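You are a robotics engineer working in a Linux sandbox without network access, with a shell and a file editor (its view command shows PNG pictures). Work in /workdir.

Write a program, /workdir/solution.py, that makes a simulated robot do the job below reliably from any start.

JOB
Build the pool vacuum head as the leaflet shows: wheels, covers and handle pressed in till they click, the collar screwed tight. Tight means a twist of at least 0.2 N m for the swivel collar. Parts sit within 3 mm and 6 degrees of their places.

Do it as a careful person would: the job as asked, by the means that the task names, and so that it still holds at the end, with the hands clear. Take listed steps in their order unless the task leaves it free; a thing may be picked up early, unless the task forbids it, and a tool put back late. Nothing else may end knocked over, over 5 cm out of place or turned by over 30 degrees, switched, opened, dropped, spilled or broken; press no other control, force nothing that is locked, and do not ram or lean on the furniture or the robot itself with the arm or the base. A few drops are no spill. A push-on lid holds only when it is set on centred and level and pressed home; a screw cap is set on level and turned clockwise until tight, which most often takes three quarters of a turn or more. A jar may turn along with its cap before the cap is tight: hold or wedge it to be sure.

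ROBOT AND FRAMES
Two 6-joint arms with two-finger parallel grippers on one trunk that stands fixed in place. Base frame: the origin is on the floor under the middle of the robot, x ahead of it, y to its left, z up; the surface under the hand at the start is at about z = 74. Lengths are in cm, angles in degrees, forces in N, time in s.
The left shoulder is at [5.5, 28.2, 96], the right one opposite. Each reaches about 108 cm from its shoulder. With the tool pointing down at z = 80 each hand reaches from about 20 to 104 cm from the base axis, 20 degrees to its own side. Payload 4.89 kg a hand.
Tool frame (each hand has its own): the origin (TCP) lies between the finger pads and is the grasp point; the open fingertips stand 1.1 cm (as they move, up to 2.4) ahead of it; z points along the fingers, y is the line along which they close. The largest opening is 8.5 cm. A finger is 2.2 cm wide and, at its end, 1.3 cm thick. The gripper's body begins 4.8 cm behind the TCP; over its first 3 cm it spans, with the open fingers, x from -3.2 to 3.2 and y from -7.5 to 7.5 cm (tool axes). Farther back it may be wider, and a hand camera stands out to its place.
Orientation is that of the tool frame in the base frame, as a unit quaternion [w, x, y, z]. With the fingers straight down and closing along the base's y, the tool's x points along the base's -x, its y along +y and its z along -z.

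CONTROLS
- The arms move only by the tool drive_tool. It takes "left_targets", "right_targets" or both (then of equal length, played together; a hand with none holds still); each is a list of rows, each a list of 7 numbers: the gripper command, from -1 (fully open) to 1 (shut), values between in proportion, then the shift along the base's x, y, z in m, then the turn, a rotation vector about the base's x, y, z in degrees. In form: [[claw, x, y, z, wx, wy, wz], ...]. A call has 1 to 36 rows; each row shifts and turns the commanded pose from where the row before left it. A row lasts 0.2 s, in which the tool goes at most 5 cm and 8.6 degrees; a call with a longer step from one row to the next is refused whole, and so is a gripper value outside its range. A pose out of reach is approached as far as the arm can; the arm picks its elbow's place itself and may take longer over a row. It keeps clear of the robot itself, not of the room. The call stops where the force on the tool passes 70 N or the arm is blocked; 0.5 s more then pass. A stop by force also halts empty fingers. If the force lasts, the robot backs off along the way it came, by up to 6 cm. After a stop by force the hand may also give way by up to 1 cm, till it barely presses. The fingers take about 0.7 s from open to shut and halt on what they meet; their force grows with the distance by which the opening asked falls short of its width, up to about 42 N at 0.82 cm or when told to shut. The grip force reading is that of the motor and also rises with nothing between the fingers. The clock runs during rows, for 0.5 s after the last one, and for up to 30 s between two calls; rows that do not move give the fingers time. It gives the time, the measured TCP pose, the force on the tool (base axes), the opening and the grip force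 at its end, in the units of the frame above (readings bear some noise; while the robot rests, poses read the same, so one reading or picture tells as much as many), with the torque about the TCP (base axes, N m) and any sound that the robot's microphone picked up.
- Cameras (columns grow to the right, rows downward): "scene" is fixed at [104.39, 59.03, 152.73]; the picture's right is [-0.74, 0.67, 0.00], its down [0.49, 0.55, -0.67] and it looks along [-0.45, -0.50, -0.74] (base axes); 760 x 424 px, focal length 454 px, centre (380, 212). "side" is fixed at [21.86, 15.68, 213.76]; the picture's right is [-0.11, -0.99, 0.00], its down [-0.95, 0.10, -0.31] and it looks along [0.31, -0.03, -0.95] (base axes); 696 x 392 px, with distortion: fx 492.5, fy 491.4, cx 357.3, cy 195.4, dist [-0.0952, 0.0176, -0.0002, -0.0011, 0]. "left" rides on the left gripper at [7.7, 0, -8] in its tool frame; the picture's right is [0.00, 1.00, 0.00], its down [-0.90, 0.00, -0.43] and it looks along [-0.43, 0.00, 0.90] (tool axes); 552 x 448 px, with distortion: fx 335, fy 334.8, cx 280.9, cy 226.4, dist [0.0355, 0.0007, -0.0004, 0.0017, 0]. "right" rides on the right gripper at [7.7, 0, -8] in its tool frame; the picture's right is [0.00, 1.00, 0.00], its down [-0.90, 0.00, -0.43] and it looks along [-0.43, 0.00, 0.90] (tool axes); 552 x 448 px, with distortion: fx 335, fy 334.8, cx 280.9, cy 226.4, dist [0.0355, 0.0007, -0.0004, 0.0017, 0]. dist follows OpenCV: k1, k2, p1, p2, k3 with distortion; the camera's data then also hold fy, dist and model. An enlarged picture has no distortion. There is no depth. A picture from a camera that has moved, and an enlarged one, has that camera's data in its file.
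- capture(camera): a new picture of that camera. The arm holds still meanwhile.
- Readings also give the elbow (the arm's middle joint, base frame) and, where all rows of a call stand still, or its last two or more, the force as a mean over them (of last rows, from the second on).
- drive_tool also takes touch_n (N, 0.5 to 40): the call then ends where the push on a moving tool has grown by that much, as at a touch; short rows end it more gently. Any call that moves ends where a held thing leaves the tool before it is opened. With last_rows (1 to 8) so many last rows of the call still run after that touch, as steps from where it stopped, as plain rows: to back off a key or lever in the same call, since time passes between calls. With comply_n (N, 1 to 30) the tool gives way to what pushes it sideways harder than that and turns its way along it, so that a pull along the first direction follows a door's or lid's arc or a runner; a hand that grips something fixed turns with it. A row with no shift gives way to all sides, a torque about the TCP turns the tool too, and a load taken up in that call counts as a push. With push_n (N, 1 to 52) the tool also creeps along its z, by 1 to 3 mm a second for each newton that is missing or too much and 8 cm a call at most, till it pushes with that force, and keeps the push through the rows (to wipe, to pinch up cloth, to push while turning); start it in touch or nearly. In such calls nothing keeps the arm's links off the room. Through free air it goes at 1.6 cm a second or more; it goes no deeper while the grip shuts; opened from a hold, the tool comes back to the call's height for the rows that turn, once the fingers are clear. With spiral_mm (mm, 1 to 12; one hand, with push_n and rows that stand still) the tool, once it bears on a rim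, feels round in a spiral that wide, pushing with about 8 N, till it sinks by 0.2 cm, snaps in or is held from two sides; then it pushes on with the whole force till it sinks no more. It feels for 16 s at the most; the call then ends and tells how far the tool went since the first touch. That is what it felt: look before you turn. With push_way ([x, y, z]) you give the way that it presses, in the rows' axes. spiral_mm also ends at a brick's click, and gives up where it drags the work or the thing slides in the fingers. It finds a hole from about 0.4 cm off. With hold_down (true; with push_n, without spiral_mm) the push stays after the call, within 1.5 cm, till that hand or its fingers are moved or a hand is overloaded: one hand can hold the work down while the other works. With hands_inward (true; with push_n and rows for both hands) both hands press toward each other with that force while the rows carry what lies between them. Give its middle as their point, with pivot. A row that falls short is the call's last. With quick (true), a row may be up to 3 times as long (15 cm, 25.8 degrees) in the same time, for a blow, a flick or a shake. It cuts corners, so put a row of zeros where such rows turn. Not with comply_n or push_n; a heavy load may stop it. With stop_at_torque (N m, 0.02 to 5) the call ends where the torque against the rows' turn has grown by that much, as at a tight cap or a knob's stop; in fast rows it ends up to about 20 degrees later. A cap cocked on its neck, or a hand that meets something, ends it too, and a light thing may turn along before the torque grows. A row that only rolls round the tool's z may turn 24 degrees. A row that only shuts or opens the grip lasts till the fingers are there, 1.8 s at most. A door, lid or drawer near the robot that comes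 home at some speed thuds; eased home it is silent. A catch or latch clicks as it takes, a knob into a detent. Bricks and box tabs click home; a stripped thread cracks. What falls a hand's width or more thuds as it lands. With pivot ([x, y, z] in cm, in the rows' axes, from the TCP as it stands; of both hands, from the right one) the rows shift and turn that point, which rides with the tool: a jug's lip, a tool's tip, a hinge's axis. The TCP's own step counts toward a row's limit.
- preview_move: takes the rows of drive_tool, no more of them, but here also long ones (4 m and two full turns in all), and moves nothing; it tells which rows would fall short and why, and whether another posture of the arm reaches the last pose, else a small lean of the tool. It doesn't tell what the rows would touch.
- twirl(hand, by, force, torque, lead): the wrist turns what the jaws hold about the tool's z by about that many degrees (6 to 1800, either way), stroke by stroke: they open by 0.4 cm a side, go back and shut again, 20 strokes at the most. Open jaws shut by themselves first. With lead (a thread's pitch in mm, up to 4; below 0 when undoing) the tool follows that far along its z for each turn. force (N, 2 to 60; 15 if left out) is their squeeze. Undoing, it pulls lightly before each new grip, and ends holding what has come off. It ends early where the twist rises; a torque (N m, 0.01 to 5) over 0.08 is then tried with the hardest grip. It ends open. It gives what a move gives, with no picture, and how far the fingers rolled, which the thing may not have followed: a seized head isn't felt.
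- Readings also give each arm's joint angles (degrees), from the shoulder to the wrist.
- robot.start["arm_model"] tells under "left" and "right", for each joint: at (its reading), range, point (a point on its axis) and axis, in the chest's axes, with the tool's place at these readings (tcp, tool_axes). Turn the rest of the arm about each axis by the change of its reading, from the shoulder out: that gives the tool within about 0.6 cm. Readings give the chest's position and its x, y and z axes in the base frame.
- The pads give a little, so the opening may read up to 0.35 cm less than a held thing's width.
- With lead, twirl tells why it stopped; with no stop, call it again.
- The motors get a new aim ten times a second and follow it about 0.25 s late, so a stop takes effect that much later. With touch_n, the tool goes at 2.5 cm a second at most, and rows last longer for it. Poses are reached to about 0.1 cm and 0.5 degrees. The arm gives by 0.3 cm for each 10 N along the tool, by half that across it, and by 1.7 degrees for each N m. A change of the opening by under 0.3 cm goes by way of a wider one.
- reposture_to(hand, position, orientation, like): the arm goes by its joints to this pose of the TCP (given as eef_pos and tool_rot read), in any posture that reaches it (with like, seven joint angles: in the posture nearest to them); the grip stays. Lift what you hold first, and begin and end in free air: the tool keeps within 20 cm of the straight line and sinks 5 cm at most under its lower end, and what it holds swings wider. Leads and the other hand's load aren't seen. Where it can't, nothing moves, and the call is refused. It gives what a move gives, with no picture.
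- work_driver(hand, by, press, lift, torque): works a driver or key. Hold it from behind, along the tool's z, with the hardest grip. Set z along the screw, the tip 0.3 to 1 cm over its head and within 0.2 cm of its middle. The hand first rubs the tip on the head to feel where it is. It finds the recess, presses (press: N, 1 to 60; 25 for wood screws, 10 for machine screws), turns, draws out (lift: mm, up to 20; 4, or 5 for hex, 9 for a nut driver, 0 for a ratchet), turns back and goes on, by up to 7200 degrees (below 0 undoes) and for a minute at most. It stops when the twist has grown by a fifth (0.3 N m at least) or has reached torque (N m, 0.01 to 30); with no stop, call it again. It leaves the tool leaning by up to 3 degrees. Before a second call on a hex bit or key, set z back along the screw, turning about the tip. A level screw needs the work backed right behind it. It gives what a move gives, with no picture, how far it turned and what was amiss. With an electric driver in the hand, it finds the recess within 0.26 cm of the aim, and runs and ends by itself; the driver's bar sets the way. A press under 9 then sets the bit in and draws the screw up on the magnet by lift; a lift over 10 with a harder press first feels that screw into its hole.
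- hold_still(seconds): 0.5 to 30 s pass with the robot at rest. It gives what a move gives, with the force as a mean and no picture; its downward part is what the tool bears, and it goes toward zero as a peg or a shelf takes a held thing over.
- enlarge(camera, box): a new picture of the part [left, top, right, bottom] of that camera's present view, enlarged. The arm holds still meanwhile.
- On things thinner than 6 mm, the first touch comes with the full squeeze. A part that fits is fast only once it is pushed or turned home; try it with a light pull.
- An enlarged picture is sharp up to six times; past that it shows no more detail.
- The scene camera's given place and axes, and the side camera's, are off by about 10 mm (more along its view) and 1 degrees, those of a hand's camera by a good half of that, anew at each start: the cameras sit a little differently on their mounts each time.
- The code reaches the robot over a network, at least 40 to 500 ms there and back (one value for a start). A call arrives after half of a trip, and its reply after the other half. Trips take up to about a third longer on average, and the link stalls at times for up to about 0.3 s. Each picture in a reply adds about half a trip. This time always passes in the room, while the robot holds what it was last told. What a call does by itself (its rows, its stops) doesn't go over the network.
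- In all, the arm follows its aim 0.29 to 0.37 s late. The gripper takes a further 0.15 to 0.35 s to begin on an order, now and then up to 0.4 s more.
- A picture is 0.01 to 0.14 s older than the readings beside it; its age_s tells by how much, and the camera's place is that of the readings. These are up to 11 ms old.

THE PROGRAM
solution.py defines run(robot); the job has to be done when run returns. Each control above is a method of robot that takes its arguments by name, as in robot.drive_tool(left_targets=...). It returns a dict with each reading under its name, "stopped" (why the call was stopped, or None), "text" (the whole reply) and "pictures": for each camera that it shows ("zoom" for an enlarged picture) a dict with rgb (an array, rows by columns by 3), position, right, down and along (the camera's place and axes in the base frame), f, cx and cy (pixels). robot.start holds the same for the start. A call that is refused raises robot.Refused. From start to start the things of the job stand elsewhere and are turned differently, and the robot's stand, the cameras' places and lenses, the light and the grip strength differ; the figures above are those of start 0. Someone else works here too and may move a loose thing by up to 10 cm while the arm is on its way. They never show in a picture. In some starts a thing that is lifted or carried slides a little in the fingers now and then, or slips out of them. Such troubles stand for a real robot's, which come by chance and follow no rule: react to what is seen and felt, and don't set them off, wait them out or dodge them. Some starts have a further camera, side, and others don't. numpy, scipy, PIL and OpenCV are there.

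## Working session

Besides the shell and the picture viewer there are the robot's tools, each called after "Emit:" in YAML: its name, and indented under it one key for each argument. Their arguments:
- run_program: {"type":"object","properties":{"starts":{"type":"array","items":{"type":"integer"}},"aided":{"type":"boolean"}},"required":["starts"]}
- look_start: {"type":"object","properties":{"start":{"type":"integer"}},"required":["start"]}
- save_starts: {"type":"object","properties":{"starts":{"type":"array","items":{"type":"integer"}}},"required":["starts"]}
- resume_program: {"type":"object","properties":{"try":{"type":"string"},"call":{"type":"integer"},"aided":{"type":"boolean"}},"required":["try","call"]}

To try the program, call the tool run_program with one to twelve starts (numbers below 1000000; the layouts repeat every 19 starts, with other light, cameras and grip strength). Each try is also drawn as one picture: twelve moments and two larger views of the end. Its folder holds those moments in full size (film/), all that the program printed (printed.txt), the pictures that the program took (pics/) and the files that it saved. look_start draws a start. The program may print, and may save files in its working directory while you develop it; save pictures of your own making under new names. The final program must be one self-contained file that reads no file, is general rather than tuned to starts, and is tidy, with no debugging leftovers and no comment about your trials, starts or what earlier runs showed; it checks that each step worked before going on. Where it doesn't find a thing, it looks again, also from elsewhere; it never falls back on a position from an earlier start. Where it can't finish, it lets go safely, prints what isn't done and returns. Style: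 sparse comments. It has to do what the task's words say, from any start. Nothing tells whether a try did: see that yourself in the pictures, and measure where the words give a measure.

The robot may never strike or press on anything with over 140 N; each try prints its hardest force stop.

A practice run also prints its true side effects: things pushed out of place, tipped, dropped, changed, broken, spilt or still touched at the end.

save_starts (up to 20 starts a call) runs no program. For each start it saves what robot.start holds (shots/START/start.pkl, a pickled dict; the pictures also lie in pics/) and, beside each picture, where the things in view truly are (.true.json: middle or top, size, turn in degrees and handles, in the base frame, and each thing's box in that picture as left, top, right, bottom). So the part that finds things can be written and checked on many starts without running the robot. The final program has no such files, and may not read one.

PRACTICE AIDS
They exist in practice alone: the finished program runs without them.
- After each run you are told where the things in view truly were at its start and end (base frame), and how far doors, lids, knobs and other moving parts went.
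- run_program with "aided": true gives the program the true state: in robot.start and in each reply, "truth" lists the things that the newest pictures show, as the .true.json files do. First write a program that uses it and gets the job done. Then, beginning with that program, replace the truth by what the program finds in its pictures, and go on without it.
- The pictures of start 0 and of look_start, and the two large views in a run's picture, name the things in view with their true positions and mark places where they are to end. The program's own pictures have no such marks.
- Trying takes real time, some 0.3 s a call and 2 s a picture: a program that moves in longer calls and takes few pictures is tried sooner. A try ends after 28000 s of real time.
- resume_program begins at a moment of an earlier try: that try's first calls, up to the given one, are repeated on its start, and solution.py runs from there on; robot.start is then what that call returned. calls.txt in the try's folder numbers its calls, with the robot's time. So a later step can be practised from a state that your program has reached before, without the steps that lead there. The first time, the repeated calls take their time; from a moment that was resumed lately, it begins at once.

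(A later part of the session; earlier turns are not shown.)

```bash
cd /workdir; cat src/c_vision.py
```

```text
# ---------------------------------------------------------------- vision

class View:
    """A picture without distortion; mount is the camera's offset from its stated place."""

    def __init__(self, picture, mount, blockers=()):
        rgb = picture['rgb']
        self.f, self.centre = picture['f'], np.array([picture['cx'], picture['cy']])
        if picture.get('dist') is not None:
            lens = np.array([[self.f, 0, picture['cx']], [0, picture.get('fy', self.f), picture['cy']], [0, 0, 1]])
            plain = lens.copy()
            plain[1, 1] = self.f
            maps = cv2.initUndistortRectifyMap(lens, np.array(picture['dist'], float), None, plain,
                                               rgb.shape[1::-1], cv2.CV_32FC1)
            rgb = cv2.remap(rgb, *maps, cv2.INTER_LINEAR, borderMode=cv2.BORDER_REPLICATE)
        self.smooth = cv2.GaussianBlur(rgb.astype(np.float32), (0, 0), 0.8)
        self.size = np.array(rgb.shape[1::-1])
        u, _, vt = np.linalg.svd(np.stack([picture[k] for k in ('right', 'down', 'along')], 1))
        self.stated = pose(picture['position'], u @ vt)
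        self.mount = mount
        self.blockers = list(blockers)
        self.update()

    def update(self):
        self.T = self.stated @ self.mount
        self.back, self.eye = inverse(self.T), self.T[:3, 3]
        self.blocked = self.silhouette(apply(T, skin) for shape, T in self.blockers for skin in shape.skins)
        self.blocked[:6], self.blocked[-6:], self.blocked[:, :6], self.blocked[:, -6:] = 1, 1, 1, 1

    def silhouette(self, bodies):
        """A mask of the convex bodies, each given by points."""
        mask = np.zeros(self.size[::-1], np.uint8)
        for points in bodies:
            pixels, depth = self.project(points)
            if (depth > 2).any():
                cv2.fillConvexPoly(mask, cv2.convexHull(pixels[depth > 2].round().astype(np.int32)), 1)
        return mask

    def colours(self):
        """Masks of the colours, judged against the green of the table."""
        light = np.log(self.smooth + 8)
        green = light[..., 1] - (light[..., 0] + light[..., 2]) / 2
        sample = self.smooth[(green > 0.08) & (np.abs(light[..., 2] - light[..., 0]) < 0.3)][::7]
        table = np.median(sample, 0) + 8 if len(sample) else np.array([130.0, 150, 130])
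        cool = (self.smooth[..., 2] + 8) * table[0] / table[2] - (self.smooth[..., 0] + 8)
        blue, wood = cool > 30, (cool < -20) & (cool < -0.25 * self.smooth[..., 0])
        grey = (green < 0.55 * np.log(table[1] / np.sqrt(table[0] * table[2]))) & ~blue & ~wood
        return {'blue': blue, 'wood': wood, 'grey': grey, 'table': ~(grey | blue | wood),
                'white': grey & (self.smooth[..., 1] > table[1]), 'dark': self.smooth[..., 1] < 0.6 * table[1]}

    def edge_distances(self):
        """For each of eight directions of the normal, each pixel's distance to such an edge."""
        dx, dy = (cv2.Sobel(self.smooth, cv2.CV_32F, k, 1 - k) for k in (1, 0))
        edges = cv2.Canny(dx.astype(np.int16), dy.astype(np.int16), 20, 36, L2gradient=True) > 0
        twice = np.arctan2(2 * (dx * dy).sum(2), (dx * dx - dy * dy).sum(2))
        chosen = [edges & (np.cos(twice - k * np.pi / 4) > 0.75) for k in range(8)]
        distances = [cv2.distanceTransform(np.uint8(~mask), cv2.DIST_L2, 3) for mask in chosen]
        return np.uint8(np.minimum(distances, 255).round())

    def project(self, points):
        q = apply(self.back, points)
        depth = np.maximum(q[..., 2], 1e-3)
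        return self.f * q[..., :2] / depth[..., None] + self.centre, depth

    def rays(self, pixels):
        flat = (pixels - self.centre) / self.f
        return np.concatenate([flat, np.ones_like(flat[..., :1])], -1) @ self.T[:3, :3].T

    def cells(self, points):
        """Row and column of each point; those outside the picture fall on its blocked border."""
        pixels = np.clip(self.project(points)[0] + 0.5, 0, self.size - 1).astype(int)
        return pixels[..., 1], pixels[..., 0]

    def sees(self, points, others=()):
        return (self.blocked[self.cells(points)] == 0) & ~hidden(points, self.eye, others)

    def outline(self, shape, T, others=()):
        """Visible edge points of a shape: own coordinates, pixels, normals in the picture, cm per pixel."""
        edges = shape.outline(apply(inverse(T), self.eye))
        edges = edges[self.sees(apply(T, edges[:, :3]), others)]
        pixels, depth = self.project(apply(T, edges[:, :3]))
        ahead, _ = self.project(apply(T, edges[:, :3] + 0.01 * edges[:, 3:]))
        return edges[:, :3], pixels, unit(ahead - pixels)[:, ::-1] * [1, -1], depth / self.f

    def sample(self, image, pixels):
        pixels = pixels.astype(np.float32)
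        return cv2.remap(image, pixels[..., 0], pixels[..., 1], cv2.INTER_LINEAR, borderMode=cv2.BORDER_REPLICATE)

    def nearest_edges(self, pixels, normals, reach):
        """For each pixel, the offset along its normal to the likeliest edge, and that edge's clearness."""
        count = int(min(np.ceil(reach.max()), 60)) + 2
        steps = np.arange(-count, count + 1.0)
        across = pixels[:, None] + steps[:, None] * normals[:, None]
        along = 1.5 * normals[:, None, ::-1] * [1, -1]
        lanes = [self.sample(self.smooth, across + k * along) for k in (-1, 0, 1)]
        slope = np.linalg.norm(np.gradient(sum(lanes) / 3, axis=1), axis=2)
        askew = np.linalg.norm(lanes[2] - lanes[0], axis=2) / 3
        peak = (slope[:, 1:-1] >= slope[:, :-2]) & (slope[:, 1:-1] > slope[:, 2:])
        clear = np.clip(slope - 1.5 * askew - 1.0, 0, None)[:, 1:-1]
        clear = peak * clear / (clear + 4)
        best = np.argmax(clear * np.exp(-(steps[1:-1] / reach[:, None]) ** 2), 1)
        rows = np.arange(len(pixels))
        a, b, c = (slope[rows, best + k] for k in range(3))
        offset = steps[best + 1] + np.clip(0.5 * (a - c) / np.minimum(a - 2 * b + c, -1e-6), -0.5, 0.5)
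        return offset, clear[rows, best] * (np.abs(offset) < 1.5 * reach)

    def match(self, shape, T, reach, others=()):
        """Edge points of the shape, each with the normal of the sight plane through its edge in the picture."""
        points, pixels, normals, scale = self.outline(shape, T, others)
        if not len(points):
            return points, points, scale, scale
        offset, clear = self.nearest_edges(pixels, normals, np.maximum(reach / scale, 1.5))
        found = pixels + offset[:, None] * normals
        planes = unit(np.cross(self.rays(found), self.rays(found + normals[:, ::-1] * [1, -1])))
        return points, planes, clear, scale


def edge_weights(miss, clear, scale, reach):
    spread = np.maximum(0.35 * reach, 0.7 * scale)
    return clear / (1 + (miss / spread) ** 2) ** 2 / (0.08 ** 2 + scale ** 2)


def stiffness(shift, tilt, R=np.eye(3)):
    """Weights that hold a pose within the given spreads along and about the axes R."""
    weights = np.zeros((6, 6))
    weights[:3, :3] = R @ np.diag(np.ones(3) / np.square(shift)) @ R.T
    weights[3:, 3:] = R @ np.diag(np.ones(3) / np.radians(tilt) ** 2) @ R.T
    return weights


FREE = stiffness(2, 30)
LEVEL = stiffness((5, 5, 0.005), (0.02, 0.02, 60))
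SETTLED = stiffness((1, 1, 0.08), 30)


def fit(shape, T, views, reaches, held=LEVEL, others=()):
    """Moves the pose till the shape's edges lie on the edges in the views."""
    start, spin = T, np.r_[0, 0, 0, T[:3, :3] @ shape.axis]
    held = held + 1e8 * np.outer(spin, spin)
    for reach in reaches:
        matches = [(view.eye, *view.match(shape, T, reach, others)) for view in views]
        for _ in range(4):
            drift = np.r_[T[:3, 3] - start[:3, 3], cv2.Rodrigues(T[:3, :3] @ start[:3, :3].T)[0].ravel()]
            H, g = held.copy(), held @ drift
            for eye, points, planes, clear, scale in matches:
                arms = points @ T[:3, :3].T
                miss = ((arms + T[:3, 3] - eye) * planes).sum(1)
                J = np.hstack([planes, np.cross(arms, planes)])
                JW = J.T * edge_weights(miss, clear, scale, reach)
                H, g = H + JW @ J, g + JW @ miss
            T = twisted(T, -np.linalg.solve(H, g))
    return T


def search(shape, poses, shifts, views, others=(), slack=0.4):
    """Tries each pose at each shift against the edges in the views; the best first, as (score, pose)."""
    found = []
    for T in poses:
        total, count = np.zeros(len(shifts)), 10
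        for view in views:
            outline = view.outline(shape, T, others)
            points, _, normals, scale = (rows[::len(rows) // int(15 * shape.radius + 20) + 1] for rows in outline)
            way = np.rint(np.arctan2(normals[:, 1], normals[:, 0]) * 8 / np.pi).astype(int) % 8
            rows, columns = view.cells(apply(T, points) + shifts[:, None])
            miss = view.edge_distances[way, rows, columns] * scale
            total += np.maximum(1 - (miss / np.hypot(slack, 1.5 * scale)) ** 2, 0).sum(1)
            count += len(points)
        found.append((total.max() / count, shifted(T, shifts[total.argmax()])))
    return sorted(found, key=lambda item: -item[0])


def agreement(shape, T, views, others=()):
    """How well the shape's visible edges show in the views, from 0 to 1."""
    total, count = 0.0, 20
    for view in views:
        points, planes, clear, scale = view.match(shape, T, 0.08, others)
        miss = ((apply(T, points) - view.eye) * planes).sum(1)
        total += (np.minimum(1.5 * clear, 1) * np.exp(-0.5 * (miss / np.maximum(0.06, scale)) ** 2)).sum()
        count += len(points)
    return total / count


def calibrate(shape, poses, views):
    """From a level shape's pose as each view shows it: its true pose, and the camera's mount."""
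    mount, T = views[0].mount, pose(poses[0][:3, 3], turn(EZ, yaw_of(poses[0])))
    prior = np.zeros((12, 12))
    prior[:6, :6], prior[6:, 6:] = stiffness(5, (0.02, 0.02, 60)), stiffness(1, 1)
    for reach in (None, 0.2, 0.12, 0.08):
        matches = []
        for view, seen_at in zip(views, poses):
            points, planes, clear, scale = view.match(shape, T if reach else seen_at, reach or 0.1)
            matches.append((view, points, planes @ view.T[:3, :3], clear, scale))
        for _ in range(4):
            drift = np.r_[np.zeros(6), mount[:3, 3], cv2.Rodrigues(mount[:3, :3])[0].ravel()]
            H, g = prior.copy(), prior @ drift
            for view, points, planes, clear, scale in matches:
                camera, R = view.stated @ mount, view.stated[:3, :3]
                planes = planes @ camera[:3, :3].T
                arms = points @ T[:3, :3].T
                sights = arms + T[:3, 3] - camera[:3, 3]
                miss = (sights * planes).sum(1)
                J = np.hstack([planes, np.cross(arms, planes), -planes @ R, -np.cross(sights, planes) @ R])
                JW = J.T * edge_weights(miss, clear, scale, reach or 10)
                H, g = H + JW @ J, g + JW @ miss
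            step = -np.linalg.solve(H, g)
            T = twisted(T, step[:6])
            mount[:] = twisted(mount, step[6:])
        for view in views:
            view.update()
    return T


def ground_plan(views, colour, grid, masks=None):
    """For each point of the grid, the share of the views seeing it that show the colour there."""
    shown, seen = np.zeros((2, *grid.shape[:2]), np.float32)
    for view, mask in zip(views, masks or [view.blocked for view in views]):
        cells = view.cells(grid)
        visible = mask[cells] == 0
        seen += visible
        shown += visible & view.colours[colour][cells]
    return shown / (seen + 0.3)


def level_grid(centre, span, step):
    points = centre + lattice((span, span, 0), step)
    return points.reshape(int(np.sqrt(len(points))), -1, 3)


def sweep(views, marks, centre, span, yaws, step=1.0):
    """The level pose near centre whose marks (colour, weight, points) best show their colours, with its score."""
    reach = int(span / step)
    rim = int(max(np.linalg.norm(points[:, :2], axis=1).max() for _, _, points in marks) / step) + 1
    scores = np.zeros((len(yaws), 2 * reach + 1, 2 * reach + 1), np.float32)
    for colour, weight, points in marks:
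        for z in np.unique(points[:, 2]):
            grid = level_grid(centre + z * EZ, (reach + rim) * step, step)
            plan = weight / len(points) * ground_plan(views, colour, grid)
            for score, yaw in zip(scores, yaws):
                for i, j, _ in np.rint(points[points[:, 2] == z] @ turn(EZ, yaw).T / step).astype(int) + rim:
                    score += plan[i:i + 2 * reach + 1, j:j + 2 * reach + 1]
    k, i, j = np.unravel_index(scores.argmax(), scores.shape)
    return pose(centre + step * np.array([i - reach, j - reach, 0]), turn(EZ, yaws[k])), scores.max()
```

```bash
cd /workdir; cat src/d_arm.py src/e_scene.py
```

```text
# ---------------------------------------------------------------- arms

DOWN = np.diag([-1.0, 1, -1])
CAMERA_AT, CAMERA_AXIS = np.array([7.7, 0, -8]), unit(np.array([-0.43, 0, 0.9]))
ARM_OFFSET, WRIST_LINK, WRIST_BACK = 13.4, 10.0, 24.2
LONGEST, SHORTEST, MOST_ROLL, WIDEST = 80.9, 18.0, 170, 8.5

Posture = namedtuple('Posture', 'spare roll wound joints')


def fingertip(gap):
    return 2.42 - 0.0315 * max(gap - 2, 0) ** 2


def gripper(gap):
    """Fingers, knuckles, body and camera in the tool frame."""
    tip, solids = fingertip(gap), []
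    for s in (-1, 1):
        solids += [Solid((1.1, 0.675, 1.9), (0, s * (gap / 2 + 0.675), tip - 1.9)),
                   Solid((1.8, 1.5, 1.2), (0, s * (gap / 2 + 1.7), tip - 4.7))]
    return Shape(solids + [Solid((2.0, 1.6, 3.0), (0, s * 5.9, -6.6)) for s in (-1, 1)] + [
        Solid((3.2, 4.3, 3.0), (0, 0, -7.8)), Solid((4.5, 5.0), (0, 0, -15.0)),
        Solid((1.5, 2.0, 2.3), (-4.0, 0, -10.2)), Solid((3.7, 2.2, 2.5), (6.7, 0, -9.7))], step=3)


TWIRLING = Shape([Solid((7.8, 2), (*BOSS, 8)), Solid((11, 3.5), (*BOSS, 12)), Solid((7, 12), (*BOSS, 26))], step=2)
GRIPPERS = {quarter: gripper(quarter / 4) for quarter in range(35)}


def gripper_at(gap):
    return GRIPPERS[int(np.clip(round(4 * gap), 0, 34))]


def facing(yaw, pitch=0, roll=0):
    """A tool orientation; a positive pitch turns the fingers toward the camera's side."""
    return turn(EZ, yaw) @ turn(EY, pitch) @ turn(EX, roll) @ DOWN


def lean_and_yaw(T):
    lean = aligning(-EZ, T[:3, 2])
    return turn_vector(lean), yaw_of(lean.T @ T[:3, :3] @ DOWN)


def looking_at(target, distance, R):
    return pose(target - R @ (CAMERA_AT + distance * CAMERA_AXIS), R)


class Trouble(Exception):
    """A step did not go as planned."""


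class Rig:
    """The robot and its newest readings."""

    def __init__(self, robot):
        self.robot, self.reading, self.mover = robot, robot.start, None

    def call(self, control, **arguments):
        try:
            reply = getattr(self.robot, control)(**arguments)
        except self.robot.Refused as refusal:
            raise Trouble(f'{control} was refused: {refusal}') from refusal
        if 'left_eef_pos' in reply:
            self.reading = reply
        return reply


class Hand:
    def __init__(self, rig, side):
        self.rig, self.side = rig, side
        self.sign = 1 if side == 'left' else -1
        self.base = np.array(rig.reading['chest position']) + rig.reading['arm_model'][side]['point'][0]
        self.mount = np.eye(4)
        self.opening = WIDEST
        self.aim = self.lately = self.T
        self.heard = ''
        self.part, self.width = None, 0

    def read(self, name):
        return self.rig.reading[f'{self.side}_{name}']

    @property
    def T(self):
        w, *v = self.read('tool_rot')
        return pose(self.read('eef_pos'), Rotation.from_quat([*v, w]).as_matrix())

    @property
    def gap(self):
        return self.read('finger_gap')

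    @property
    def holds(self):
        return self.part is not None and self.width - 0.7 < self.gap < self.width + 0.4

    def solve(self, T):
        """For tool poses: the reach to spare, the last joint's roll, the wound-up yaw, points on wrist and forearm."""
        z = T[..., :3, 2]
        wrist = T[..., :3, 3] - WRIST_BACK * z - self.base
        far = np.maximum(np.hypot(wrist[..., 0], wrist[..., 1]), ARM_OFFSET)
        heading = np.arctan2(wrist[..., 1], wrist[..., 0]) + self.sign * np.arcsin(ARM_OFFSET / far)
        left = np.stack([-np.sin(heading), np.cos(heading), 0 * heading], -1)
        link = unit(np.cross(z, left))
        knee = wrist - WRIST_LINK * link
        end = knee + self.sign * ARM_OFFSET * left
        span = np.linalg.norm(end, axis=-1)
        roll = np.degrees(np.arctan2((link * T[..., :3, 1]).sum(-1), -(link * T[..., :3, 0]).sum(-1)))
        spare = np.where((span > SHORTEST) & (np.abs(roll) < MOST_ROLL), LONGEST - span, -np.inf)
        joints = np.stack([wrist, knee, (knee + end) / 2, end, 0.85 * end + 2 * EZ], -2) + self.base
        return Posture(spare, roll, np.degrees(heading) - roll, joints)

    def between(self, A, B, step):
        """Poses on the straight way from A to B, turning the way that the wrist has room for."""
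        (lean_a, yaw_a), (lean_b, yaw_b) = lean_and_yaw(A), lean_and_yaw(B)
        spin = yaw_b - yaw_a
        spin += 360 * round((self.solve(B).wound - self.solve(A).wound - spin) / 360)
        count = int(np.ceil(max(apart(A, B) / step, np.hypot(spin, np.linalg.norm(lean_b - lean_a)) / 8, 1)))
        return [pose(A[:3, 3] + t * (B[:3, 3] - A[:3, 3]),
                     turn(lean_a + t * (lean_b - lean_a), 1) @ facing(yaw_a + t * spin))
                for t in np.arange(1, count + 1) / count]

    def take_over(self):
        """While the other arm moves, this one's aim is reset to where it stands."""
        if self.rig.mover is not self:
            self.rig.mover, self.aim = self, self.T

    def drive(self, rows, **options):
        claw = 1 - 2 * self.opening / WIDEST
        rows = [[float(value) for value in (claw, *row)] for row in rows]
        reply = self.rig.call('drive_tool', **{f'{self.side}_targets': rows}, **options)
        self.heard += str(reply.get('heard') or '')
        return reply['stopped']

    def follow(self, poses, **options):
        """Drives through the poses; returns why it stopped short, if it did."""
        self.take_over()
        for first in range(0, len(poses), 36):
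            path = [self.aim] + poses[first:first + 36]
            stopped = self.drive([np.r_[(B[:3, 3] - A[:3, 3]) / 100, turn_vector(B[:3, :3] @ A[:3, :3].T)]
                                  for A, B in zip(path, path[1:])], **options)
            reached = int(np.argmin([apart(T, self.T) for T in path])) if stopped else len(path) - 1
            self.lately = path[max(reached - 4, 0)]
            if stopped:
                self.settle(path[reached], unit(path[-1][:3, 3] - path[0][:3, 3]))
                return stopped
            self.settle(path[-1])
        return None

    def settle(self, goal, stopped_along=np.zeros(3)):
        """Each move lands a little off by chance, so only part of the miss is taken as lasting."""
        miss = self.T[:3, 3] - goal[:3, 3]
        askew = turn_vector(self.T[:3, :3] @ goal[:3, :3].T)
        if np.linalg.norm(miss) > 1.5 or np.linalg.norm(askew) > 3:
            self.aim = self.T
        else:
            short = (miss @ stopped_along) * stopped_along
            self.aim = turned(shifted(goal, short + 0.35 * (miss - short)), turn(askew, 0.35))

    def go(self, T, step=4.5, **options):
        self.take_over()
        return self.follow(self.between(self.aim, T, step), **options)

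    def grip(self, opening):
        self.take_over()
        self.opening = float(np.clip(opening, 0, WIDEST))
        self.drive([np.zeros(6)])

    def twirl(self, **options):
        reply = self.rig.call('twirl', hand=self.side, **options)
        self.rig.mover, self.aim, self.opening = self, self.T, min(self.gap, WIDEST)
        self.heard += str(reply.get('heard') or '')
        DEBUG('  twirl', reply['stopped'], reply['fingers rolled'], self.heard, self.T[:3, 3], self.gap)
        return reply['stopped'], reply['fingers rolled']

    def view(self, picture=None):
        picture = picture or self.rig.call('capture', camera=self.side)['pictures'][self.side]
        return View(picture, self.mount, [(gripper_at(self.gap), self.T)])

    def within_reach(self, T):
        """The pose, drawn toward the arm's base as far as need be."""
        while -np.inf < (spare := self.solve(T).spare) < 0.1 and np.linalg.norm((self.base - T[:3, 3])[:2]) > 40:
            T = shifted(T, (0.2 - spare) * unit((self.base - T[:3, 3]) * [1, 1, 0]))
        return T

    def bearing(self, point):
        x, y, _ = point - self.base
        return np.degrees(np.arctan2(y, x))


# ---------------------------------------------------------------- what lies on the table

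class Part:
    def __init__(self, kind, T):
        self.kind, self.T = kind, T


def footprint(shape, T):
    return cv2.convexHull(apply(T, shape.skin)[:, :2].astype(np.float32))


def clearest(views, point, count):
    """The nearest views that have the surroundings of the point in sight."""
    around = point + lattice((2, 2, 0), 2)
    open_views = [view for view in views if view.sees(around).mean() > 0.75]
    return sorted(open_views, key=lambda view: np.linalg.norm(view.eye - point))[:count]


def likeness(shape, T, views, others):
    """How well edges and colour bear out a part: grey within its outline, and little grey just outside."""
    inside, outside = [], []
    for view in views:
        mask = view.silhouette(apply(T, skin) for skin in shape.skins)
        rim = cv2.dilate(mask, np.ones((13, 13))) > cv2.dilate(mask, np.ones((5, 5)))
        inside.append(view.colours['grey'][mask > view.blocked])
        outside.append(view.colours['grey'][rim > view.blocked])
    inside, outside = (np.r_[np.concatenate(flags), 0].mean() for flags in (inside, outside))
    return agreement(shape, T, views, others) * min(2.5 * inside, 1) * (1 - 0.7 * outside)


class Scene:
    def __init__(self):
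        self.plate = None
        self.top = None
        self.fixtures = []
        self.loose = []
        self.fitted = []
        self.leads = []

    @property
    def table(self):
        return self.plate[2, 3] - PLATE_HEIGHT

    def on_plate(self, but=()):
        return [(part.kind.shape, self.plate @ part.T) for part in self.fitted if part not in but]

    def parts_near(self, point, reach, but=()):
        things = self.on_plate(but) + [(part.kind.shape, part.T) for part in self.loose if part not in but]
        return [(shape, T) for shape, T in things if np.linalg.norm(T[:3, 3] - point) < reach + shape.radius]

    def unfastened(self, seat):
        """The fitted parts round a seat that have not clicked in and that no later part covers."""
        near = [part for part in self.fitted if apart(part.T, seat) < 3]
        return [part for part in near if not part.kind.clicks and part.kind is near[-1].kind]

    def missing(self):
        known = [part.kind for part in self.loose + self.fitted]
        return [kind for kind in KINDS if known.count(kind) < len(kind.seats)]

    def open_seats(self, kind):
        return [seat for seat in kind.seats if not any(p.kind is kind and apart(p.T, seat) < 1 for p in self.fitted)]

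    def loosen(self, parts):
        for part in parts:
            self.fitted.remove(part)
            self.loose.append(Part(part.kind, self.plate @ part.T))

    def lose(self, part):
        self.loose.remove(part)
        self.leads.append(part.T[:3, 3])

    def review(self, view):
        """Forgets the loose parts whose places the view shows to be bare."""
        for part in self.loose[:]:
            sight = view.eye - part.T[:3, 3]
            points = apply(part.T, part.kind.shape.skin)
            if np.linalg.norm(sight) < 50 and angle_between(sight, EZ) < 55 and view.sees(points).mean() > 0.8:
                if view.colours['grey'][view.silhouette([points]) > view.blocked].mean() < 0.15:
                    DEBUG('gone', part.kind.name, part.T[:3, 3])
                    self.lose(part)

    def obstacles(self, but=(), beside=()):
        """Points on everything that stands on the table, each with the room to leave round it."""
        things = [(shape, T, 0) for shape, T in [(PLATE, self.plate), *self.on_plate(but)]] + [*self.fixtures, *beside]
        things += [(part.kind.shape, part.T, 0.15) for part in self.loose if part not in but]
        return np.vstack([np.c_[apply(T, shape.skin), np.full(len(shape.skin), pad)] for shape, T, pad in things])

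    def from_edge(self, point):
        return cv2.pointPolygonTest(self.top, (float(point[0]), float(point[1])), True)

    def overhangs(self, points):
        """Whether any of the points juts out past the table's ends, where the room is not known."""
        (near, right), (_, left) = self.top.min(0)[0], self.top.max(0)[0]
        beyond = np.maximum(points[..., 1] - left, right - points[..., 1])
        return (beyond > 3 + 1.5 * np.maximum(near + 12 - points[..., 0], 0)).any(-1)

    def plate_in(self, view, span, depth=0.0, either_way=False, hiding=()):
        """The plate's pose as one view shows it, sought up to span aside and depth along the line of sight."""
        T, shape = self.plate, PLATE.carrying([(part.kind.shape, part.T) for part in self.fitted])
        if span:
            T, _ = sweep([view], PLATE_MARKS, T[:3, 3], span, yaw_of(T) + 2 * np.arange(-span, span + 1), 0.5)
        sight = unit(view.eye - T[:3, 3])
        shifts = np.vstack([lattice((1.2, 1.2, 0), 0.3) + k * sight for k in lattice((depth, 0, 0), 0.8)[:, 0]])
        poses = [turned(T, turn(EZ, a + b)) for a in (0, 180)[:1 + either_way] for b in (-4, -2, 0, 2, 4)]
        held = stiffness((2, 2, depth + 0.03), (0.3 * depth + 0.02, 0.3 * depth + 0.02, 10))
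        fits = [fit(shape, T, [view], (0.4, 0.2, 0.12), held, hiding)
                for _, T in search(shape, poses, shifts, [view], hiding)[:2]]
        return max(((agreement(shape, T, [view], hiding), T) for T in fits), key=lambda item: item[0])

    def calibrate_on(self, views):
        """Fits the plate and the camera's mount to the views, first to those that show it best; True where all agree."""
        for span, depth in ((8, 3.2), (4, 1.6), (4, 1.6)):
            found = [self.plate_in(view, span, depth, either_way=True) for view in views]
            best = max(score for score, _ in found)
            chosen = [(T, view) for (score, T), view in zip(found, views) if score > 0.75 * best]
            self.plate = calibrate(PLATE, *zip(*chosen))
            for view in views:
                view.update()
            scores = [agreement(PLATE, self.plate, [view]) for view in views]
            DEBUG('calibrated', len(chosen), self.plate[:3, 3], yaw_of(self.plate), views[0].mount[:3, 3], np.array(scores))
            if len(chosen) == len(views) and min(scores) > 0.48:
                return True
        return min(scores) > 0.48

    def find_fixtures(self, views):
        centre = self.plate[:3, 3] - PLATE_HEIGHT * EZ
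        self.fixtures = []
        for shape, marks, yaws, pad in ((LEAFLET, LEAFLET_MARKS, range(-60, 61, 4), 2.0),
                                        (HOLDER, HOLDER_MARKS, range(0, 180, 5), 0.05)):
            T, score = sweep(views, marks, centre, 60, yaws)
            DEBUG('fixture', T[:3, 3], yaw_of(T), score)
            if score > 0.4:
                self.fixtures.append((shape, fit(shape, T, clearest(views, T[:3, 3], 5), (1, 0.5, 0.25)), pad))
        grid = level_grid(centre, 90, 1)
        green = np.uint8(cv2.GaussianBlur(ground_plan(views, 'table', grid), (0, 0), 0.7) > 0.5)
        _, labels, sizes, _ = cv2.connectedComponentsWithStats(cv2.dilate(green, np.ones((5, 5))))
        largest = labels == 1 + sizes[1:, cv2.CC_STAT_AREA].argmax()
        self.top = cv2.convexHull(grid[largest & (green > 0)][:, :2].astype(np.float32))

    def grey_plan(self, views, grid):
        """Where on the grid something grey or white stands."""
        corners = np.c_[self.top[:, 0], np.full(len(self.top), self.table)]
        border = np.vstack([line(a, b, 2)[:, :3] for a, b in zip(corners, np.roll(corners, 1, 0))])
        leaflet = [apply(T, shape.skin) for shape, T, _ in self.fixtures if shape is LEAFLET]
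        masks = [cv2.dilate(view.blocked | view.silhouette(leaflet) | 1 - view.silhouette([border]), np.ones((11, 11)))
                 for view in views]
        share = np.maximum(*(ground_plan(views, 'grey', grid + z * EZ, masks) for z in (1.75, 3.1)))
        plan = np.uint8(cv2.GaussianBlur(share, (0, 0), 0.8) > 0.45)
        cv2.drawContours(plan, cv2.findContours(plan, cv2.RETR_EXTERNAL, cv2.CHAIN_APPROX_NONE)[0], -1, 1, -1)
        return plan

    def recognise(self, places, kinds, views, fallen):
        """The likeliest part at one of the places, with its score; a fallen one may lie any way and higher up."""
        seed = places.mean(0)
        views, others = clearest(views, seed + 1.5 * EZ, 4), self.parts_near(seed, 6)
        shifts = np.vstack([places - seed + z * EZ for z in ((0, 0.7, 1.4, 2.0) if fallen else (0,))])
        guesses = []
        for kind in kinds:
            for headings in kind.headings if fallen or kind is WHEEL else kind.headings[:1]:
                poses = [shifted(T, seed) for T in headings]
                guesses += [(score, kind, T) for score, T in search(kind.shape, poses, shifts, views[:3], others)[:2]]
        found = [(0, None)]
        for _, kind, T in sorted(guesses, key=lambda guess: -guess[0])[:8 if fallen else 5]:
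            T = fit(kind.shape, T, views, (0.4, 0.25, 0.15), LEVEL, others)
            found.append((likeness(kind.shape, T, views, others), Part(kind, T)))
            if (fallen or kind is WHEEL) and len(views) > 1:
                leaning = fit(kind.shape, T, views, (0.5, 0.3, 0.2, 0.12), FREE, others)
                if abs(leaning[2, 3] - T[2, 3]) > 0.5 or angle_between(leaning[2, :3], T[2, :3]) > 10:
                    found.append((0.9 * likeness(kind.shape, leaning, views, others), Part(kind, leaning)))
        DEBUG('seed', seed[:2], len(views), [(round(s, 2), p.kind.name) for s, p in sorted(found[1:], key=lambda i: -i[0])])
        return max(found, key=lambda item: item[0])

    def find_parts(self, views, centre, span, fallen):
        """Adds the missing parts that the views show; returns the places of grey things not recognised."""
        step = 0.4
        grid = level_grid(np.array([*centre[:2], self.table]), span, step)
        plan = self.grey_plan(views, grid)

        def erase(shape, T):
            outline = np.rint((footprint(shape, T) - grid[0, 0, :2]) / step).astype(np.int32)[..., ::-1]
            cv2.fillConvexPoly(plan, outline, 0)
            cv2.polylines(plan, [outline], True, 0, 5)

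        for thing in self.parts_near(centre, 2 * span):
            erase(*thing)
        doubts = []
        while self.missing():
            count, labels, sizes, _ = cv2.connectedComponentsWithStats(plan, connectivity=4)
            if count < 2 or sizes[1:, cv2.CC_STAT_AREA].max() * step ** 2 < 2:
                break
            blob = labels == 1 + sizes[1:, cv2.CC_STAT_AREA].argmax()
            inner = cv2.distanceTransform(np.uint8(blob), cv2.DIST_L2, 3)
            places = grid[cv2.dilate(np.uint8(inner > min(0.7 * inner.max(), 3)), np.ones((3, 3))) > 0]
            score, part = self.recognise(places[::len(places) // 400 + 1], self.missing(), views, fallen)
            if score > 0.35 and all(apart(part.T, T) > 1.6 for _, T in self.parts_near(part.T[:3, 3], 3)):
                self.loose.append(part)
                erase(part.kind.shape, part.T)
            else:
                doubts.append(places.mean(0))
                plan[blob] = 0
        return doubts
```

```bash
cd /workdir; cat src/f_plan.py; sed -n 1,260p src/g_job.py
```

```text
# ---------------------------------------------------------------- planning

DEPTHS = ((1.2, 0), (0.85, 1), (0.55, 2), (0.33, 4), (0.1, 8), (-0.2, 16))
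MOST_LEAN, LIFT, RELEASE = 65, 8.0, 0.9

Grasps = namedtuple('Grasps', 'poses widths costs')
Plan = namedtuple('Plan', 'cost hand part grasp width target')


@functools.cache
def grasps(kind):
    """Tool poses in the part's frame at which only the pads touch it."""
    found = []
    for point, closing, width, cost in kind.grips:
        for R in turns(closing, 36):
            ahead = -R[:, 2]
            for depth, shallow in DEPTHS[:4] if kind in (WHEEL, SWIVEL, HANDLE) else DEPTHS:
                G = pose(point + (depth - fingertip(width)) * ahead, np.c_[np.cross(closing, ahead), closing, ahead])
                found.append((G, width, cost + shallow))
    return Grasps(*map(np.array, zip(*found)))


def lean_of(T):
    return np.degrees(np.arccos(np.clip(-T[..., 2, 2], -1, 1)))


class Planner:
    """Chooses grasps and ways for one hand that keep clear of everything but the given parts."""

    def __init__(self, scene, hand, but=(), beside=()):
        self.scene, self.hand = scene, hand
        self.obstacles = scene.obstacles(but, beside)
        self.movable = self.obstacles[self.obstacles[:, 3] > 0.1]
        self.wound = hand.solve(hand.T).wound
        self.margin = 0.05 if hand.part else 0.24

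    def costs(self, poses, most_lean=MOST_LEAN):
        """What each tool pose costs in lean, stretch and turning; infinite where it is out of reach."""
        costs, lean = np.full(poses.shape[:-2], np.inf), lean_of(poses)
        chosen = lean <= most_lean
        low, high = (self.hand.solve(poses[chosen] + np.outer([0, 0, z, 0], [0, 0, 0, 1])) for z in (0, LIFT))
        spare = np.minimum(low.spare, high.spare)
        cost = 0.4 * lean[chosen] + 0.015 * np.abs(low.wound - self.wound) + 3 * np.clip(2 - spare, 0, 2)
        fine = (spare > 0.3) & (np.abs(low.roll) < 160) & (low.joints[..., 2].min(-1) > self.scene.table + 8)
        costs[chosen] = np.where(fine & ~self.scene.overhangs(low.joints), cost, np.inf)
        return costs

    def arm_clear(self, T):
        posture = self.hand.solve(T)
        tall = self.obstacles[self.obstacles[:, 2] > posture.joints[:, 2].min() - 9]
        gaps = np.linalg.norm(tall[:, None, :3] - posture.joints, axis=2) - tall[:, 3:]
        return posture.spare > 0 and gaps.min(initial=9) > 6.5 and not self.scene.overhangs(posture.joints)

    def crowding(self, T, width, margin=None):
        """The cost of having the fingers at T and coming from above; infinite where something is in the way."""
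        shut, opened, margin = gripper_at(width), gripper_at(width + RELEASE), margin or self.margin
        if shut.lowest(T) < self.scene.table + margin + 0.1 or shut.room(T, self.obstacles) < margin:
            return np.inf
        above = [shifted(T, z * EZ) for z in (0, 1.5, 4, LIFT)]
        if any(opened.room(U, self.obstacles) < margin for U in above) or not self.arm_clear(T):
            return np.inf
        return 5 * (2 - opened.room(T, self.movable))

    def cheapest(self, poses, costs, width, limit=np.inf):
        best = limit, None
        for k in np.argsort(costs)[:30]:
            if costs[k] >= best[0]:
                break
            cost = costs[k] + self.crowding(poses[k], width)
            if cost < best[0]:
                best = cost, k
        return best

    def placing(self, kind, G, width, goal, limit=np.inf):
        """The cheapest of a goal's poses for a part held by the grasp G: (cost, the part's pose)."""
        turned_parts = (goal.rests[:, None] @ kind.likes).reshape(-1, 4, 4)
        upright = lean_of(turned_parts @ G) <= goal.most_lean
        targets = (goal.frames[:, None] @ turned_parts[upright]).reshape(-1, 4, 4)
        extra = goal.frame_costs[:, None] + np.repeat(goal.rest_costs, len(kind.likes))[upright]
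        costs = self.costs(targets @ G) + extra.ravel() + goal.lean_cost * lean_of(targets @ G)
        cost, k = self.cheapest(targets @ G, costs, width, limit)
        return cost, None if k is None else targets[k]

    def plan(self, part, goal, limit=np.inf):
        """The cheapest way to take the part to the goal, if there is one under the limit."""
        kind, best = part.kind, None
        options = grasps(kind)
        picks = part.T @ kind.likes @ options.poses[:, None]
        pick_costs = self.costs(picks)
        leans = lean_of(goal.rests[:, None, None] @ kind.likes[:, None] @ options.poses).min(1)
        place_bounds = np.where(leans <= goal.most_lean, (0.4 + goal.lean_cost) * leans, np.inf)
        place_bounds = (place_bounds + goal.rest_costs[:, None]).min(0) + goal.frame_costs.min()
        bounds = options.costs + pick_costs.min(1) + place_bounds
        for g in np.argsort(bounds)[:150]:
            if bounds[g] >= limit - 2:
                break
            G, width, cost = (column[g] for column in options)
            if gripper_at(width + 0.75).distance(apply(inverse(G), kind.shape.skin)).min() < 0.25:
                continue
            pick_cost, k = self.cheapest(picks[g], pick_costs[g], width, limit - cost - place_bounds[g])
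            if k is None:
                continue
            place_cost, target = self.placing(kind, G, width, goal, limit - cost - pick_cost)
            if target is not None:
                limit = cost + pick_cost + place_cost
                best = Plan(limit, self.hand, part, kind.likes[k] @ G, width, target @ inverse(kind.likes[k]))
        return best

    def bodies(self):
        carried = [(self.hand.part.kind.shape, self.hand.part.T)] if self.hand.part else []
        return [(gripper_at(max(self.hand.opening, self.hand.gap)), np.eye(4))] + carried

    def above_table(self, T):
        return min(shape.lowest(T @ H) for shape, H in self.bodies()) - self.scene.table

    def free(self, T):
        room = min(shape.room(T @ H, self.obstacles) for shape, H in self.bodies())
        return room > 1.2 and self.above_table(T) > 3 and self.arm_clear(T)

    def route(self, goal):
        """Poses that raise the hand, take it over everything as low as is safe, and lower it to the goal."""
        hand = self.hand
        step = 3.5 if hand.part else 4.8
        tall = [part.T[:2, 3] for part in self.scene.loose if part.kind is HANDLE]

        def raised(T, height):
            return hand.within_reach(shifted(T, max(height - self.above_table(T), 0) * EZ))

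        def joined(stops):
            return [T for A, B in zip(stops, stops[1:]) if not np.allclose(A, B) for T in hand.between(A, B, step)]

        def passes(T):
            near_tall = any(np.linalg.norm(T[:2, 3] - place) < 10 for place in tall)
            return self.free(T) and not (near_tall and self.above_table(T) < 13)

        hand.take_over()
        near_side = self.scene.plate[:3, 3] - 8 * EX
        for hubs in ([], [pose(near_side, facing(hand.bearing(near_side)))]):
            for height in (6, 8.5, 13.5, 22, 33)[0 if hand.part else 2:]:
                stops = [raised(T, height) for T in (hand.aim, *hubs, goal)]
                if all(passes(T) for T in joined(stops)):
                    return joined([hand.aim, *stops, goal])
        raise Trouble('there is no clear way')

    def rest_on_plate(self):
        """A tool pose with the shut fingertips on this hand's end of the plate, leaning away from the middle."""
        plate, poses, costs = self.scene.plate, [], []
        end = np.sign(plate[:3, 0] @ (self.hand.base - plate[:3, 3]))
        for lean, spin in itertools.product((25, 35, 15, 45), range(0, 360, 90)):
            T = plate @ pose((end * 14.5, 0, 0), facing(0, end * lean) @ turn(EZ, spin))
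            T = shifted(T, -fingertip(0) * T[:3, 2])
            poses.append(shifted(T, (plate[2, 3] + 0.5 - gripper_at(0).lowest(T)) * EZ))
            costs.append(abs(lean - 27) - 0.4 * lean)
        _, k = self.cheapest(np.array(poses), self.costs(np.array(poses)) + costs, 0)
        return None if k is None else shifted(poses[k], -0.5 * EZ)

    def over_collar(self, collar):
        """An upright tool pose with the fingers round the collar, where the wrist has room to turn both ways."""
        width = COLLAR.grips[0][2]
        poses = self.scene.plate @ collar.T @ COLLAR.likes @ pose((fingertip(width) - 0.45) * EZ, DOWN)
        _, k = self.cheapest(poses, self.costs(poses) + 0.03 * np.abs(self.hand.solve(poses).roll), width)
        return None if k is None else poses[k]

    def viewpoints(self, target, distance):
        """Free poses from which the camera sees the target, each from another side."""
        found = []
        for yaw in (0, -75, 75, -40, 40):
            poses = [looking_at(target, distance + extra, facing(self.hand.bearing(target) + yaw, pitch))
                     for extra in (0, 10) for pitch in (0, -15, -30)]
            found += [T for T in poses if self.above_table(T) > 13 and self.free(T)][:1]
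        return found


Goal = namedtuple('Goal', 'frames frame_costs rests rest_costs most_lean lean_cost')


def seat_goal(scene, seat, most_lean):
    return Goal(scene.plate[None], np.zeros(1), seat[None], np.zeros(1), most_lean, 0.6)


def table_goal(scene, part, fitter, away_from=()):
    """Free spots on the table, best near the part, where the fitting hand reaches and the part stands upright."""
    kind, spots = part.kind, []
    obstacles = scene.obstacles([part])
    tree = cKDTree(obstacles[obstacles[:, 2] < scene.table + 13, :2])
    for spot in np.array([*scene.plate[:2, 3], scene.table]) + lattice((39, 54, 0), 3):
        room = min(tree.query(spot[:2])[0], scene.from_edge(spot) - 1) - kind.shape.radius
        if room > 1 and all(np.linalg.norm((spot - place)[:2]) > 17 for place in away_from):
            too_far = max(np.linalg.norm((spot - fitter.base)[:2]) - 84, 0)
            spots.append((3 * too_far + 3 * max(5 - room, 0) + 0.1 * np.linalg.norm(spot - part.T[:3, 3]), spot))
    if not spots:
        raise Trouble('there is no free spot on the table')
    chosen = []
    for cost, spot in sorted(spots, key=lambda item: item[0]):
        if len(chosen) < 24 and all(np.linalg.norm(spot - other) > 5 + len(chosen) / 2 for _, other in chosen):
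            chosen.append((cost, spot))
    frames = [pose(spot, R) for _, spot in chosen for R in turns(EZ, 12)]
    rests = np.array(kind.rests[::2] if kind is WHEEL else kind.rests)
    rest_costs = np.array([angle_between(rest[:3, 2], EZ) for rest in rests])
    return Goal(np.array(frames), np.repeat([cost for cost, _ in chosen], 12), rests, rest_costs, MOST_LEAN, 0)


# ---------------------------------------------------------------- the job

TABLE_NEAR = 74.0
TOUCH, HOLD_DOWN = 4, 15
TORQUE, PITCH = 0.45, 3.0


def above(T, height):
    return shifted(T, height * EZ)


def seating_error(kind, seat, T):
    """How far a pose is from a seat, in cm and degrees, for the nearest of the turns that look alike."""
    turns_left, axis = (inverse(seat) @ T @ kind.likes)[:, :3, :3], kind.shape.axis
    if axis.any():
        return apart(seat, T), min(angle_between(axis, R @ axis) for R in turns_left)
    return apart(seat, T), np.linalg.norm(turn_vector(turns_left), axis=1).min()


class Job:
    def __init__(self, robot):
        self.rig = Rig(robot)
        self.hands = [Hand(self.rig, side) for side in ('left', 'right')]
        self.scene = Scene()
        self.tight = False

    # ---- moving

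    def move(self, hand, goal, but=(), beside=()):
        """Takes the hand through free air; before the table is surveyed it stays high and goes straight."""
        if self.scene.top is None:
            stopped = hand.go(goal)
        else:
            stopped = hand.follow(Planner(self.scene, hand, but, beside).route(goal))
        if stopped or apart(hand.T, goal) > 2:
            raise Trouble(f'the {hand.side} hand did not get through: {stopped}')
        if hand.part and not hand.holds:
            raise Trouble(f'the {hand.part.kind.name} slipped out')

    def home(self, hand):
        return pose(hand.base + [32, hand.sign * 12.2, 9], facing(0))

    def park(self, hand):
        if apart(hand.T, self.home(hand)) > 3:
            self.move(hand, self.home(hand))

    def travel(self, hand, goal, but=()):
        for other in self.hands:
            if other is not hand:
                self.park(other)
        self.move(hand, goal, but)

    def lower(self, hand, goal, start, step, beyond=0.0):
        """Feels its way down from start above the goal; returns at what height it met something."""
        heights = np.linspace(start, -beyond, int((start + beyond) / step) + 2)[1:]
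        stopped = hand.follow([above(goal, z) for z in heights], touch_n=TOUCH)
        return hand.T[2, 3] - goal[2, 3] if stopped else -np.inf

    def back_off(self, hand, height):
        hand.take_over()
        hand.go(hand.within_reach(above(hand.aim, height)), 2)

    def let_go(self, hand):
        hand.grip(hand.width + RELEASE)
        hand.part = None
        self.back_off(hand, LIFT)

    # ---- looking

    def look(self, hand):
        view = hand.view()
        self.scene.review(view)
        return view

    def survey(self):
        """Finds the plate, calibrates both hand cameras on it, and maps the table."""
        pictures = self.rig.robot.start['pictures']
        self.spot_plate([hand.view(pictures[hand.side]) for hand in self.hands] + [View(pictures['scene'], np.eye(4))])
        views = []
        for hand in self.hands:
            views += self.calibrate(hand) + self.overview(hand)
        self.scene.find_fixtures(views)
        self.scene.leads = self.scene.find_parts(views, self.scene.plate[:3, 3] + 8 * EX, 60, False)

    def spot_plate(self, views):
        centre = np.array([65, 0, TABLE_NEAR + PLATE_HEIGHT])
        for hand in [*self.hands, None]:
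            self.scene.plate, score = sweep(views, PLATE_MARKS, centre, 50, range(0, 180, 5))
            if score > 0.45:
                return
            if hand:
                views = views + self.overview(hand, centre)
        raise Trouble('the plate is not to be seen')

    def calibrate(self, hand):
        scene = self.scene
        for attempt in range(3):
            views = []
            hand.mount[:] = np.eye(4)
            for yaw, pitch in ((-80, 0), (0, 25), (0, -20), (80, 0)):
                middle = scene.plate[:3, 3]
                R = facing(hand.bearing(middle) + hand.sign * yaw * (1 - 0.15 * attempt), pitch)
                self.travel(hand, hand.within_reach(looking_at(middle, 30, R)))
                views.append(hand.view())
            if scene.calibrate_on(views):
                return views
            self.spot_plate(views[-1:] + [View(self.rig.call('capture', camera='scene')['pictures']['scene'], np.eye(4))])
        raise Trouble(f'the {hand.side} camera could not be calibrated')

    def overview(self, hand, centre=None):
        x, y, z = self.scene.plate[:3, 3] if centre is None else centre
        views = []
        if self.scene.top is None:
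            self.travel(hand, hand.within_reach(pose((*hand.T[:2, 3], z + 29.6), facing(0))))
        for ahead, aside in ((-10, 14), (14, 14), (14, 38), (-10, 38)):
            at = x + ahead, np.clip(y + hand.sign * aside, -54, 54), z + 29.6
            self.travel(hand, hand.within_reach(pose(at, facing(0))))
            views.append(hand.view())
        return views

    def nearer_hand(self, point):
        return min(self.hands, key=lambda hand: np.linalg.norm(hand.base - point) - 8 * (hand is self.rig.mover))

    def views_of(self, place, hand=None, distance=28):
        """Yields views of a place from one side after another."""
        hand = hand or self.nearer_hand(place)
        for T in Planner(self.scene, hand).viewpoints(place, distance):
            try:
                self.travel(hand, T)
            except Trouble:
                if hand.part:
                    raise
            else:
                yield self.look(hand)

    def relocate_plate(self, hand):
        scene = self.scene
        for view in self.views_of(scene.plate[:3, 3], hand, 34):
            hiding = [(hand.part.kind.shape, hand.T @ hand.part.T)] if hand.part else []
            score, T = scene.plate_in(view, 16, either_way=True, hiding=hiding)
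            DEBUG('relocate', score, T[:3, 3], yaw_of(T))
            if score > 0.48:
                scene.plate = above(T, scene.plate[2, 3] - T[2, 3])
                return
        raise Trouble('the plate is not where it was')

    def find_missing(self, kind):
        """Follows up the places where parts were lost; searches the whole table when none of this kind is known."""
        scene = self.scene
        for widen in (False, True):
            if widen and not any(part.kind is kind for part in scene.loose):
                views = [view for hand in self.hands for view in self.overview(hand)]
                scene.leads += scene.find_parts(views, scene.plate[:3, 3] + 8 * EX, 60, True)
            for follow_up in range(6):
                if not (scene.leads and scene.missing()):
                    break
                place = np.array([*scene.leads.pop(0)[:2], scene.table + 1])
                views = list(itertools.islice(self.views_of(place), 3))
                doubts = scene.find_parts(views, place, 18, True)
                scene.leads += [doubt for doubt in doubts if np.linalg.norm(doubt - place) > 6]
            scene.leads = []
        if not any(part.kind is kind for part in scene.loose):
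            raise Trouble('none is to be seen')

    def refine(self, part, view, span):
        """Corrects a loose part's pose from a close view; False where it is not there."""
        shape, others = part.kind.shape, self.scene.parts_near(part.T[:3, 3], 8, [part])
        others.append((PLATE, self.scene.plate))
        yaws = [0] if abs(part.T[2, :3] @ shape.axis) > 0.9 else range(-30, 31, 10)
        poses = [turned(part.T, turn(EZ, yaw)) for yaw in yaws]
        starts = [part.T, search(shape, poses, lattice((span, span, 0), 0.2), [view], others)[0][1]]
        fits = [fit(shape, T, [view], (0.3, 0.2, 0.12), LEVEL, others) for T in starts]
        scores = [likeness(shape, T, [view], others) for T in fits]
        best = fits[int(scores[1] > scores[0] + 0.02)]
        DEBUG('  refine', np.array(scores), best[:2, 3] - part.T[:2, 3], yaw_of(best @ inverse(part.T)))
        if max(scores) > 0.28:
            part.T = best
        return max(scores) > 0.28

    def see_plate(self, view, hiding=()):
        """Corrects the plate's pose from a close view; returns how much too high that view shows things."""
        score, T = self.scene.plate_in(view, 0, hiding=hiding)
        bias = T[2, 3] - self.scene.plate[2, 3]
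        DEBUG('  plate', score, T[:3, 3] - self.scene.plate[:3, 3], yaw_of(T @ inverse(self.scene.plate)))
        if score < 0.42:
            return None
        self.scene.plate = above(pose(T[:3, 3], turn(EZ, yaw_of(T))), -bias)
        return bias

    def see_held(self, hand, view, bias):
        """Corrects the held part's place in the fingers, where it may have slid."""
        shape, expected, R = hand.part.kind.shape, above(hand.T @ hand.part.T, bias), hand.T[:3, :3]

        def sought(axis, angles, shifts):
            poses = [turned(expected, turn(axis, angle)) for angle in angles]
            return search(shape, poses, shifts, [view], slack=0.2)[0][1]

        reaches, sliding = (0.25, 0.15, 0.1), stiffness((0.5, 0.1, 0.5), (0.3, 10, 0.3), R)
        spun = sought(EZ, range(-15, 16, 5), lattice((0.3, 0.3, 0), 0.1))
        slid = sought(R[:, 1], range(-24, 25, 6), lattice((1.2, 0, 1.2), 0.2) @ R.T)
        fits = [fit(shape, T, [view], reaches) for T in (expected, spun)]
        fits += [fit(shape, T, [view], reaches, sliding) for T in (fits[0], slid)]
        scores = np.array([agreement(shape, T, [view]) for T in fits]) + [0.08, 0.05, 0, 0]
        DEBUG('  held', scores, *[np.r_[(T[:3, 3] - expected[:3, 3]) @ R, turn_vector(T[:3, :3] @ expected[:3, :3].T) @ R] for T in (fits[0], fits[1 + scores[1:].argmax()])])
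        if scores.max() < 0.3:
            raise Trouble('it does not show in the fingers as expected')
        hand.part.T = inverse(hand.T) @ above(fits[scores.argmax()], -bias)

    def view_of_seat(self, hand, seat):
        """A close view of a seat that also fixes the plate's pose, with its bias."""
        view = self.look(hand)
        if (bias := self.see_plate(view)) is not None:
            return view, bias
        self.relocate_plate(hand)
        for view in self.views_of((self.scene.plate @ seat)[:3, 3], hand, 22):
            if (bias := self.see_plate(view)) is not None:
                return view, bias
        raise Trouble('the plate does not show clearly')

    def sits_right(self, part, view, bias):
        scene, shape = self.scene, part.kind.shape
        others = scene.on_plate([part]) + [(PLATE, scene.plate)]
        expected = above(scene.plate @ part.T, bias)
        fits = [fit(shape, expected, [view], (0.3, 0.2, 0.12), held, others) for held in (LEVEL, SETTLED)]
        scores = [agreement(shape, T, [view], others) for T in fits]
        off, askew = seating_error(part.kind, expected, fits[int(scores[1] > scores[0] + 0.15)])
        DEBUG('  seated', part.kind.name, np.array(scores), *[np.array(seating_error(part.kind, expected, T)) for T in fits])
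        return max(scores) > 0.3 and off < 0.3 and askew < 8

    def inspect(self, hand, seat):
        """Looks at the unfastened parts round a seat; those that sit badly count as loose again."""
        view, bias = self.view_of_seat(hand, seat)
        astray = [part for part in self.scene.unfastened(seat) if not self.sits_right(part, view, bias)]
        self.scene.loosen(astray)
        if astray:
            raise Trouble(f'the {astray[0].kind.name} does not sit right')

    # ---- handling

    def pick(self, plan):
        scene, hand, part = self.scene, plan.hand, plan.part
        planner = Planner(scene, hand, [part])
        wide = gripper_at(plan.width + 2 * RELEASE)
        roomy = all(wide.room(above(part.T @ plan.grasp, z), planner.obstacles) > 0.4 for z in (0, 2, 4))
        hand.opening = plan.width + RELEASE * (1 + roomy)
        self.travel(hand, above(part.T @ plan.grasp, LIFT), [part])
        view = self.look(hand)
        if part in scene.loose and not self.refine(part, view, 1.2):
            scene.lose(part)
        if part not in scene.loose:
            raise Trouble('it is not where it was')
        goal = part.T @ plan.grasp
        if Planner(scene, hand, [part]).crowding(goal, plan.width, 0.05) == np.inf:
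            raise Trouble('the fingers have no room round it')
        clear = min(apply(part.T, part.kind.shape.skin)[:, 2].max() - wide.lowest(goal) + 0.6, LIFT - 0.5)
        hand.go(above(goal, clear), 2)
        if self.lower(hand, goal, clear, 0.4) > 0.2:
            scene.lose(part)
```

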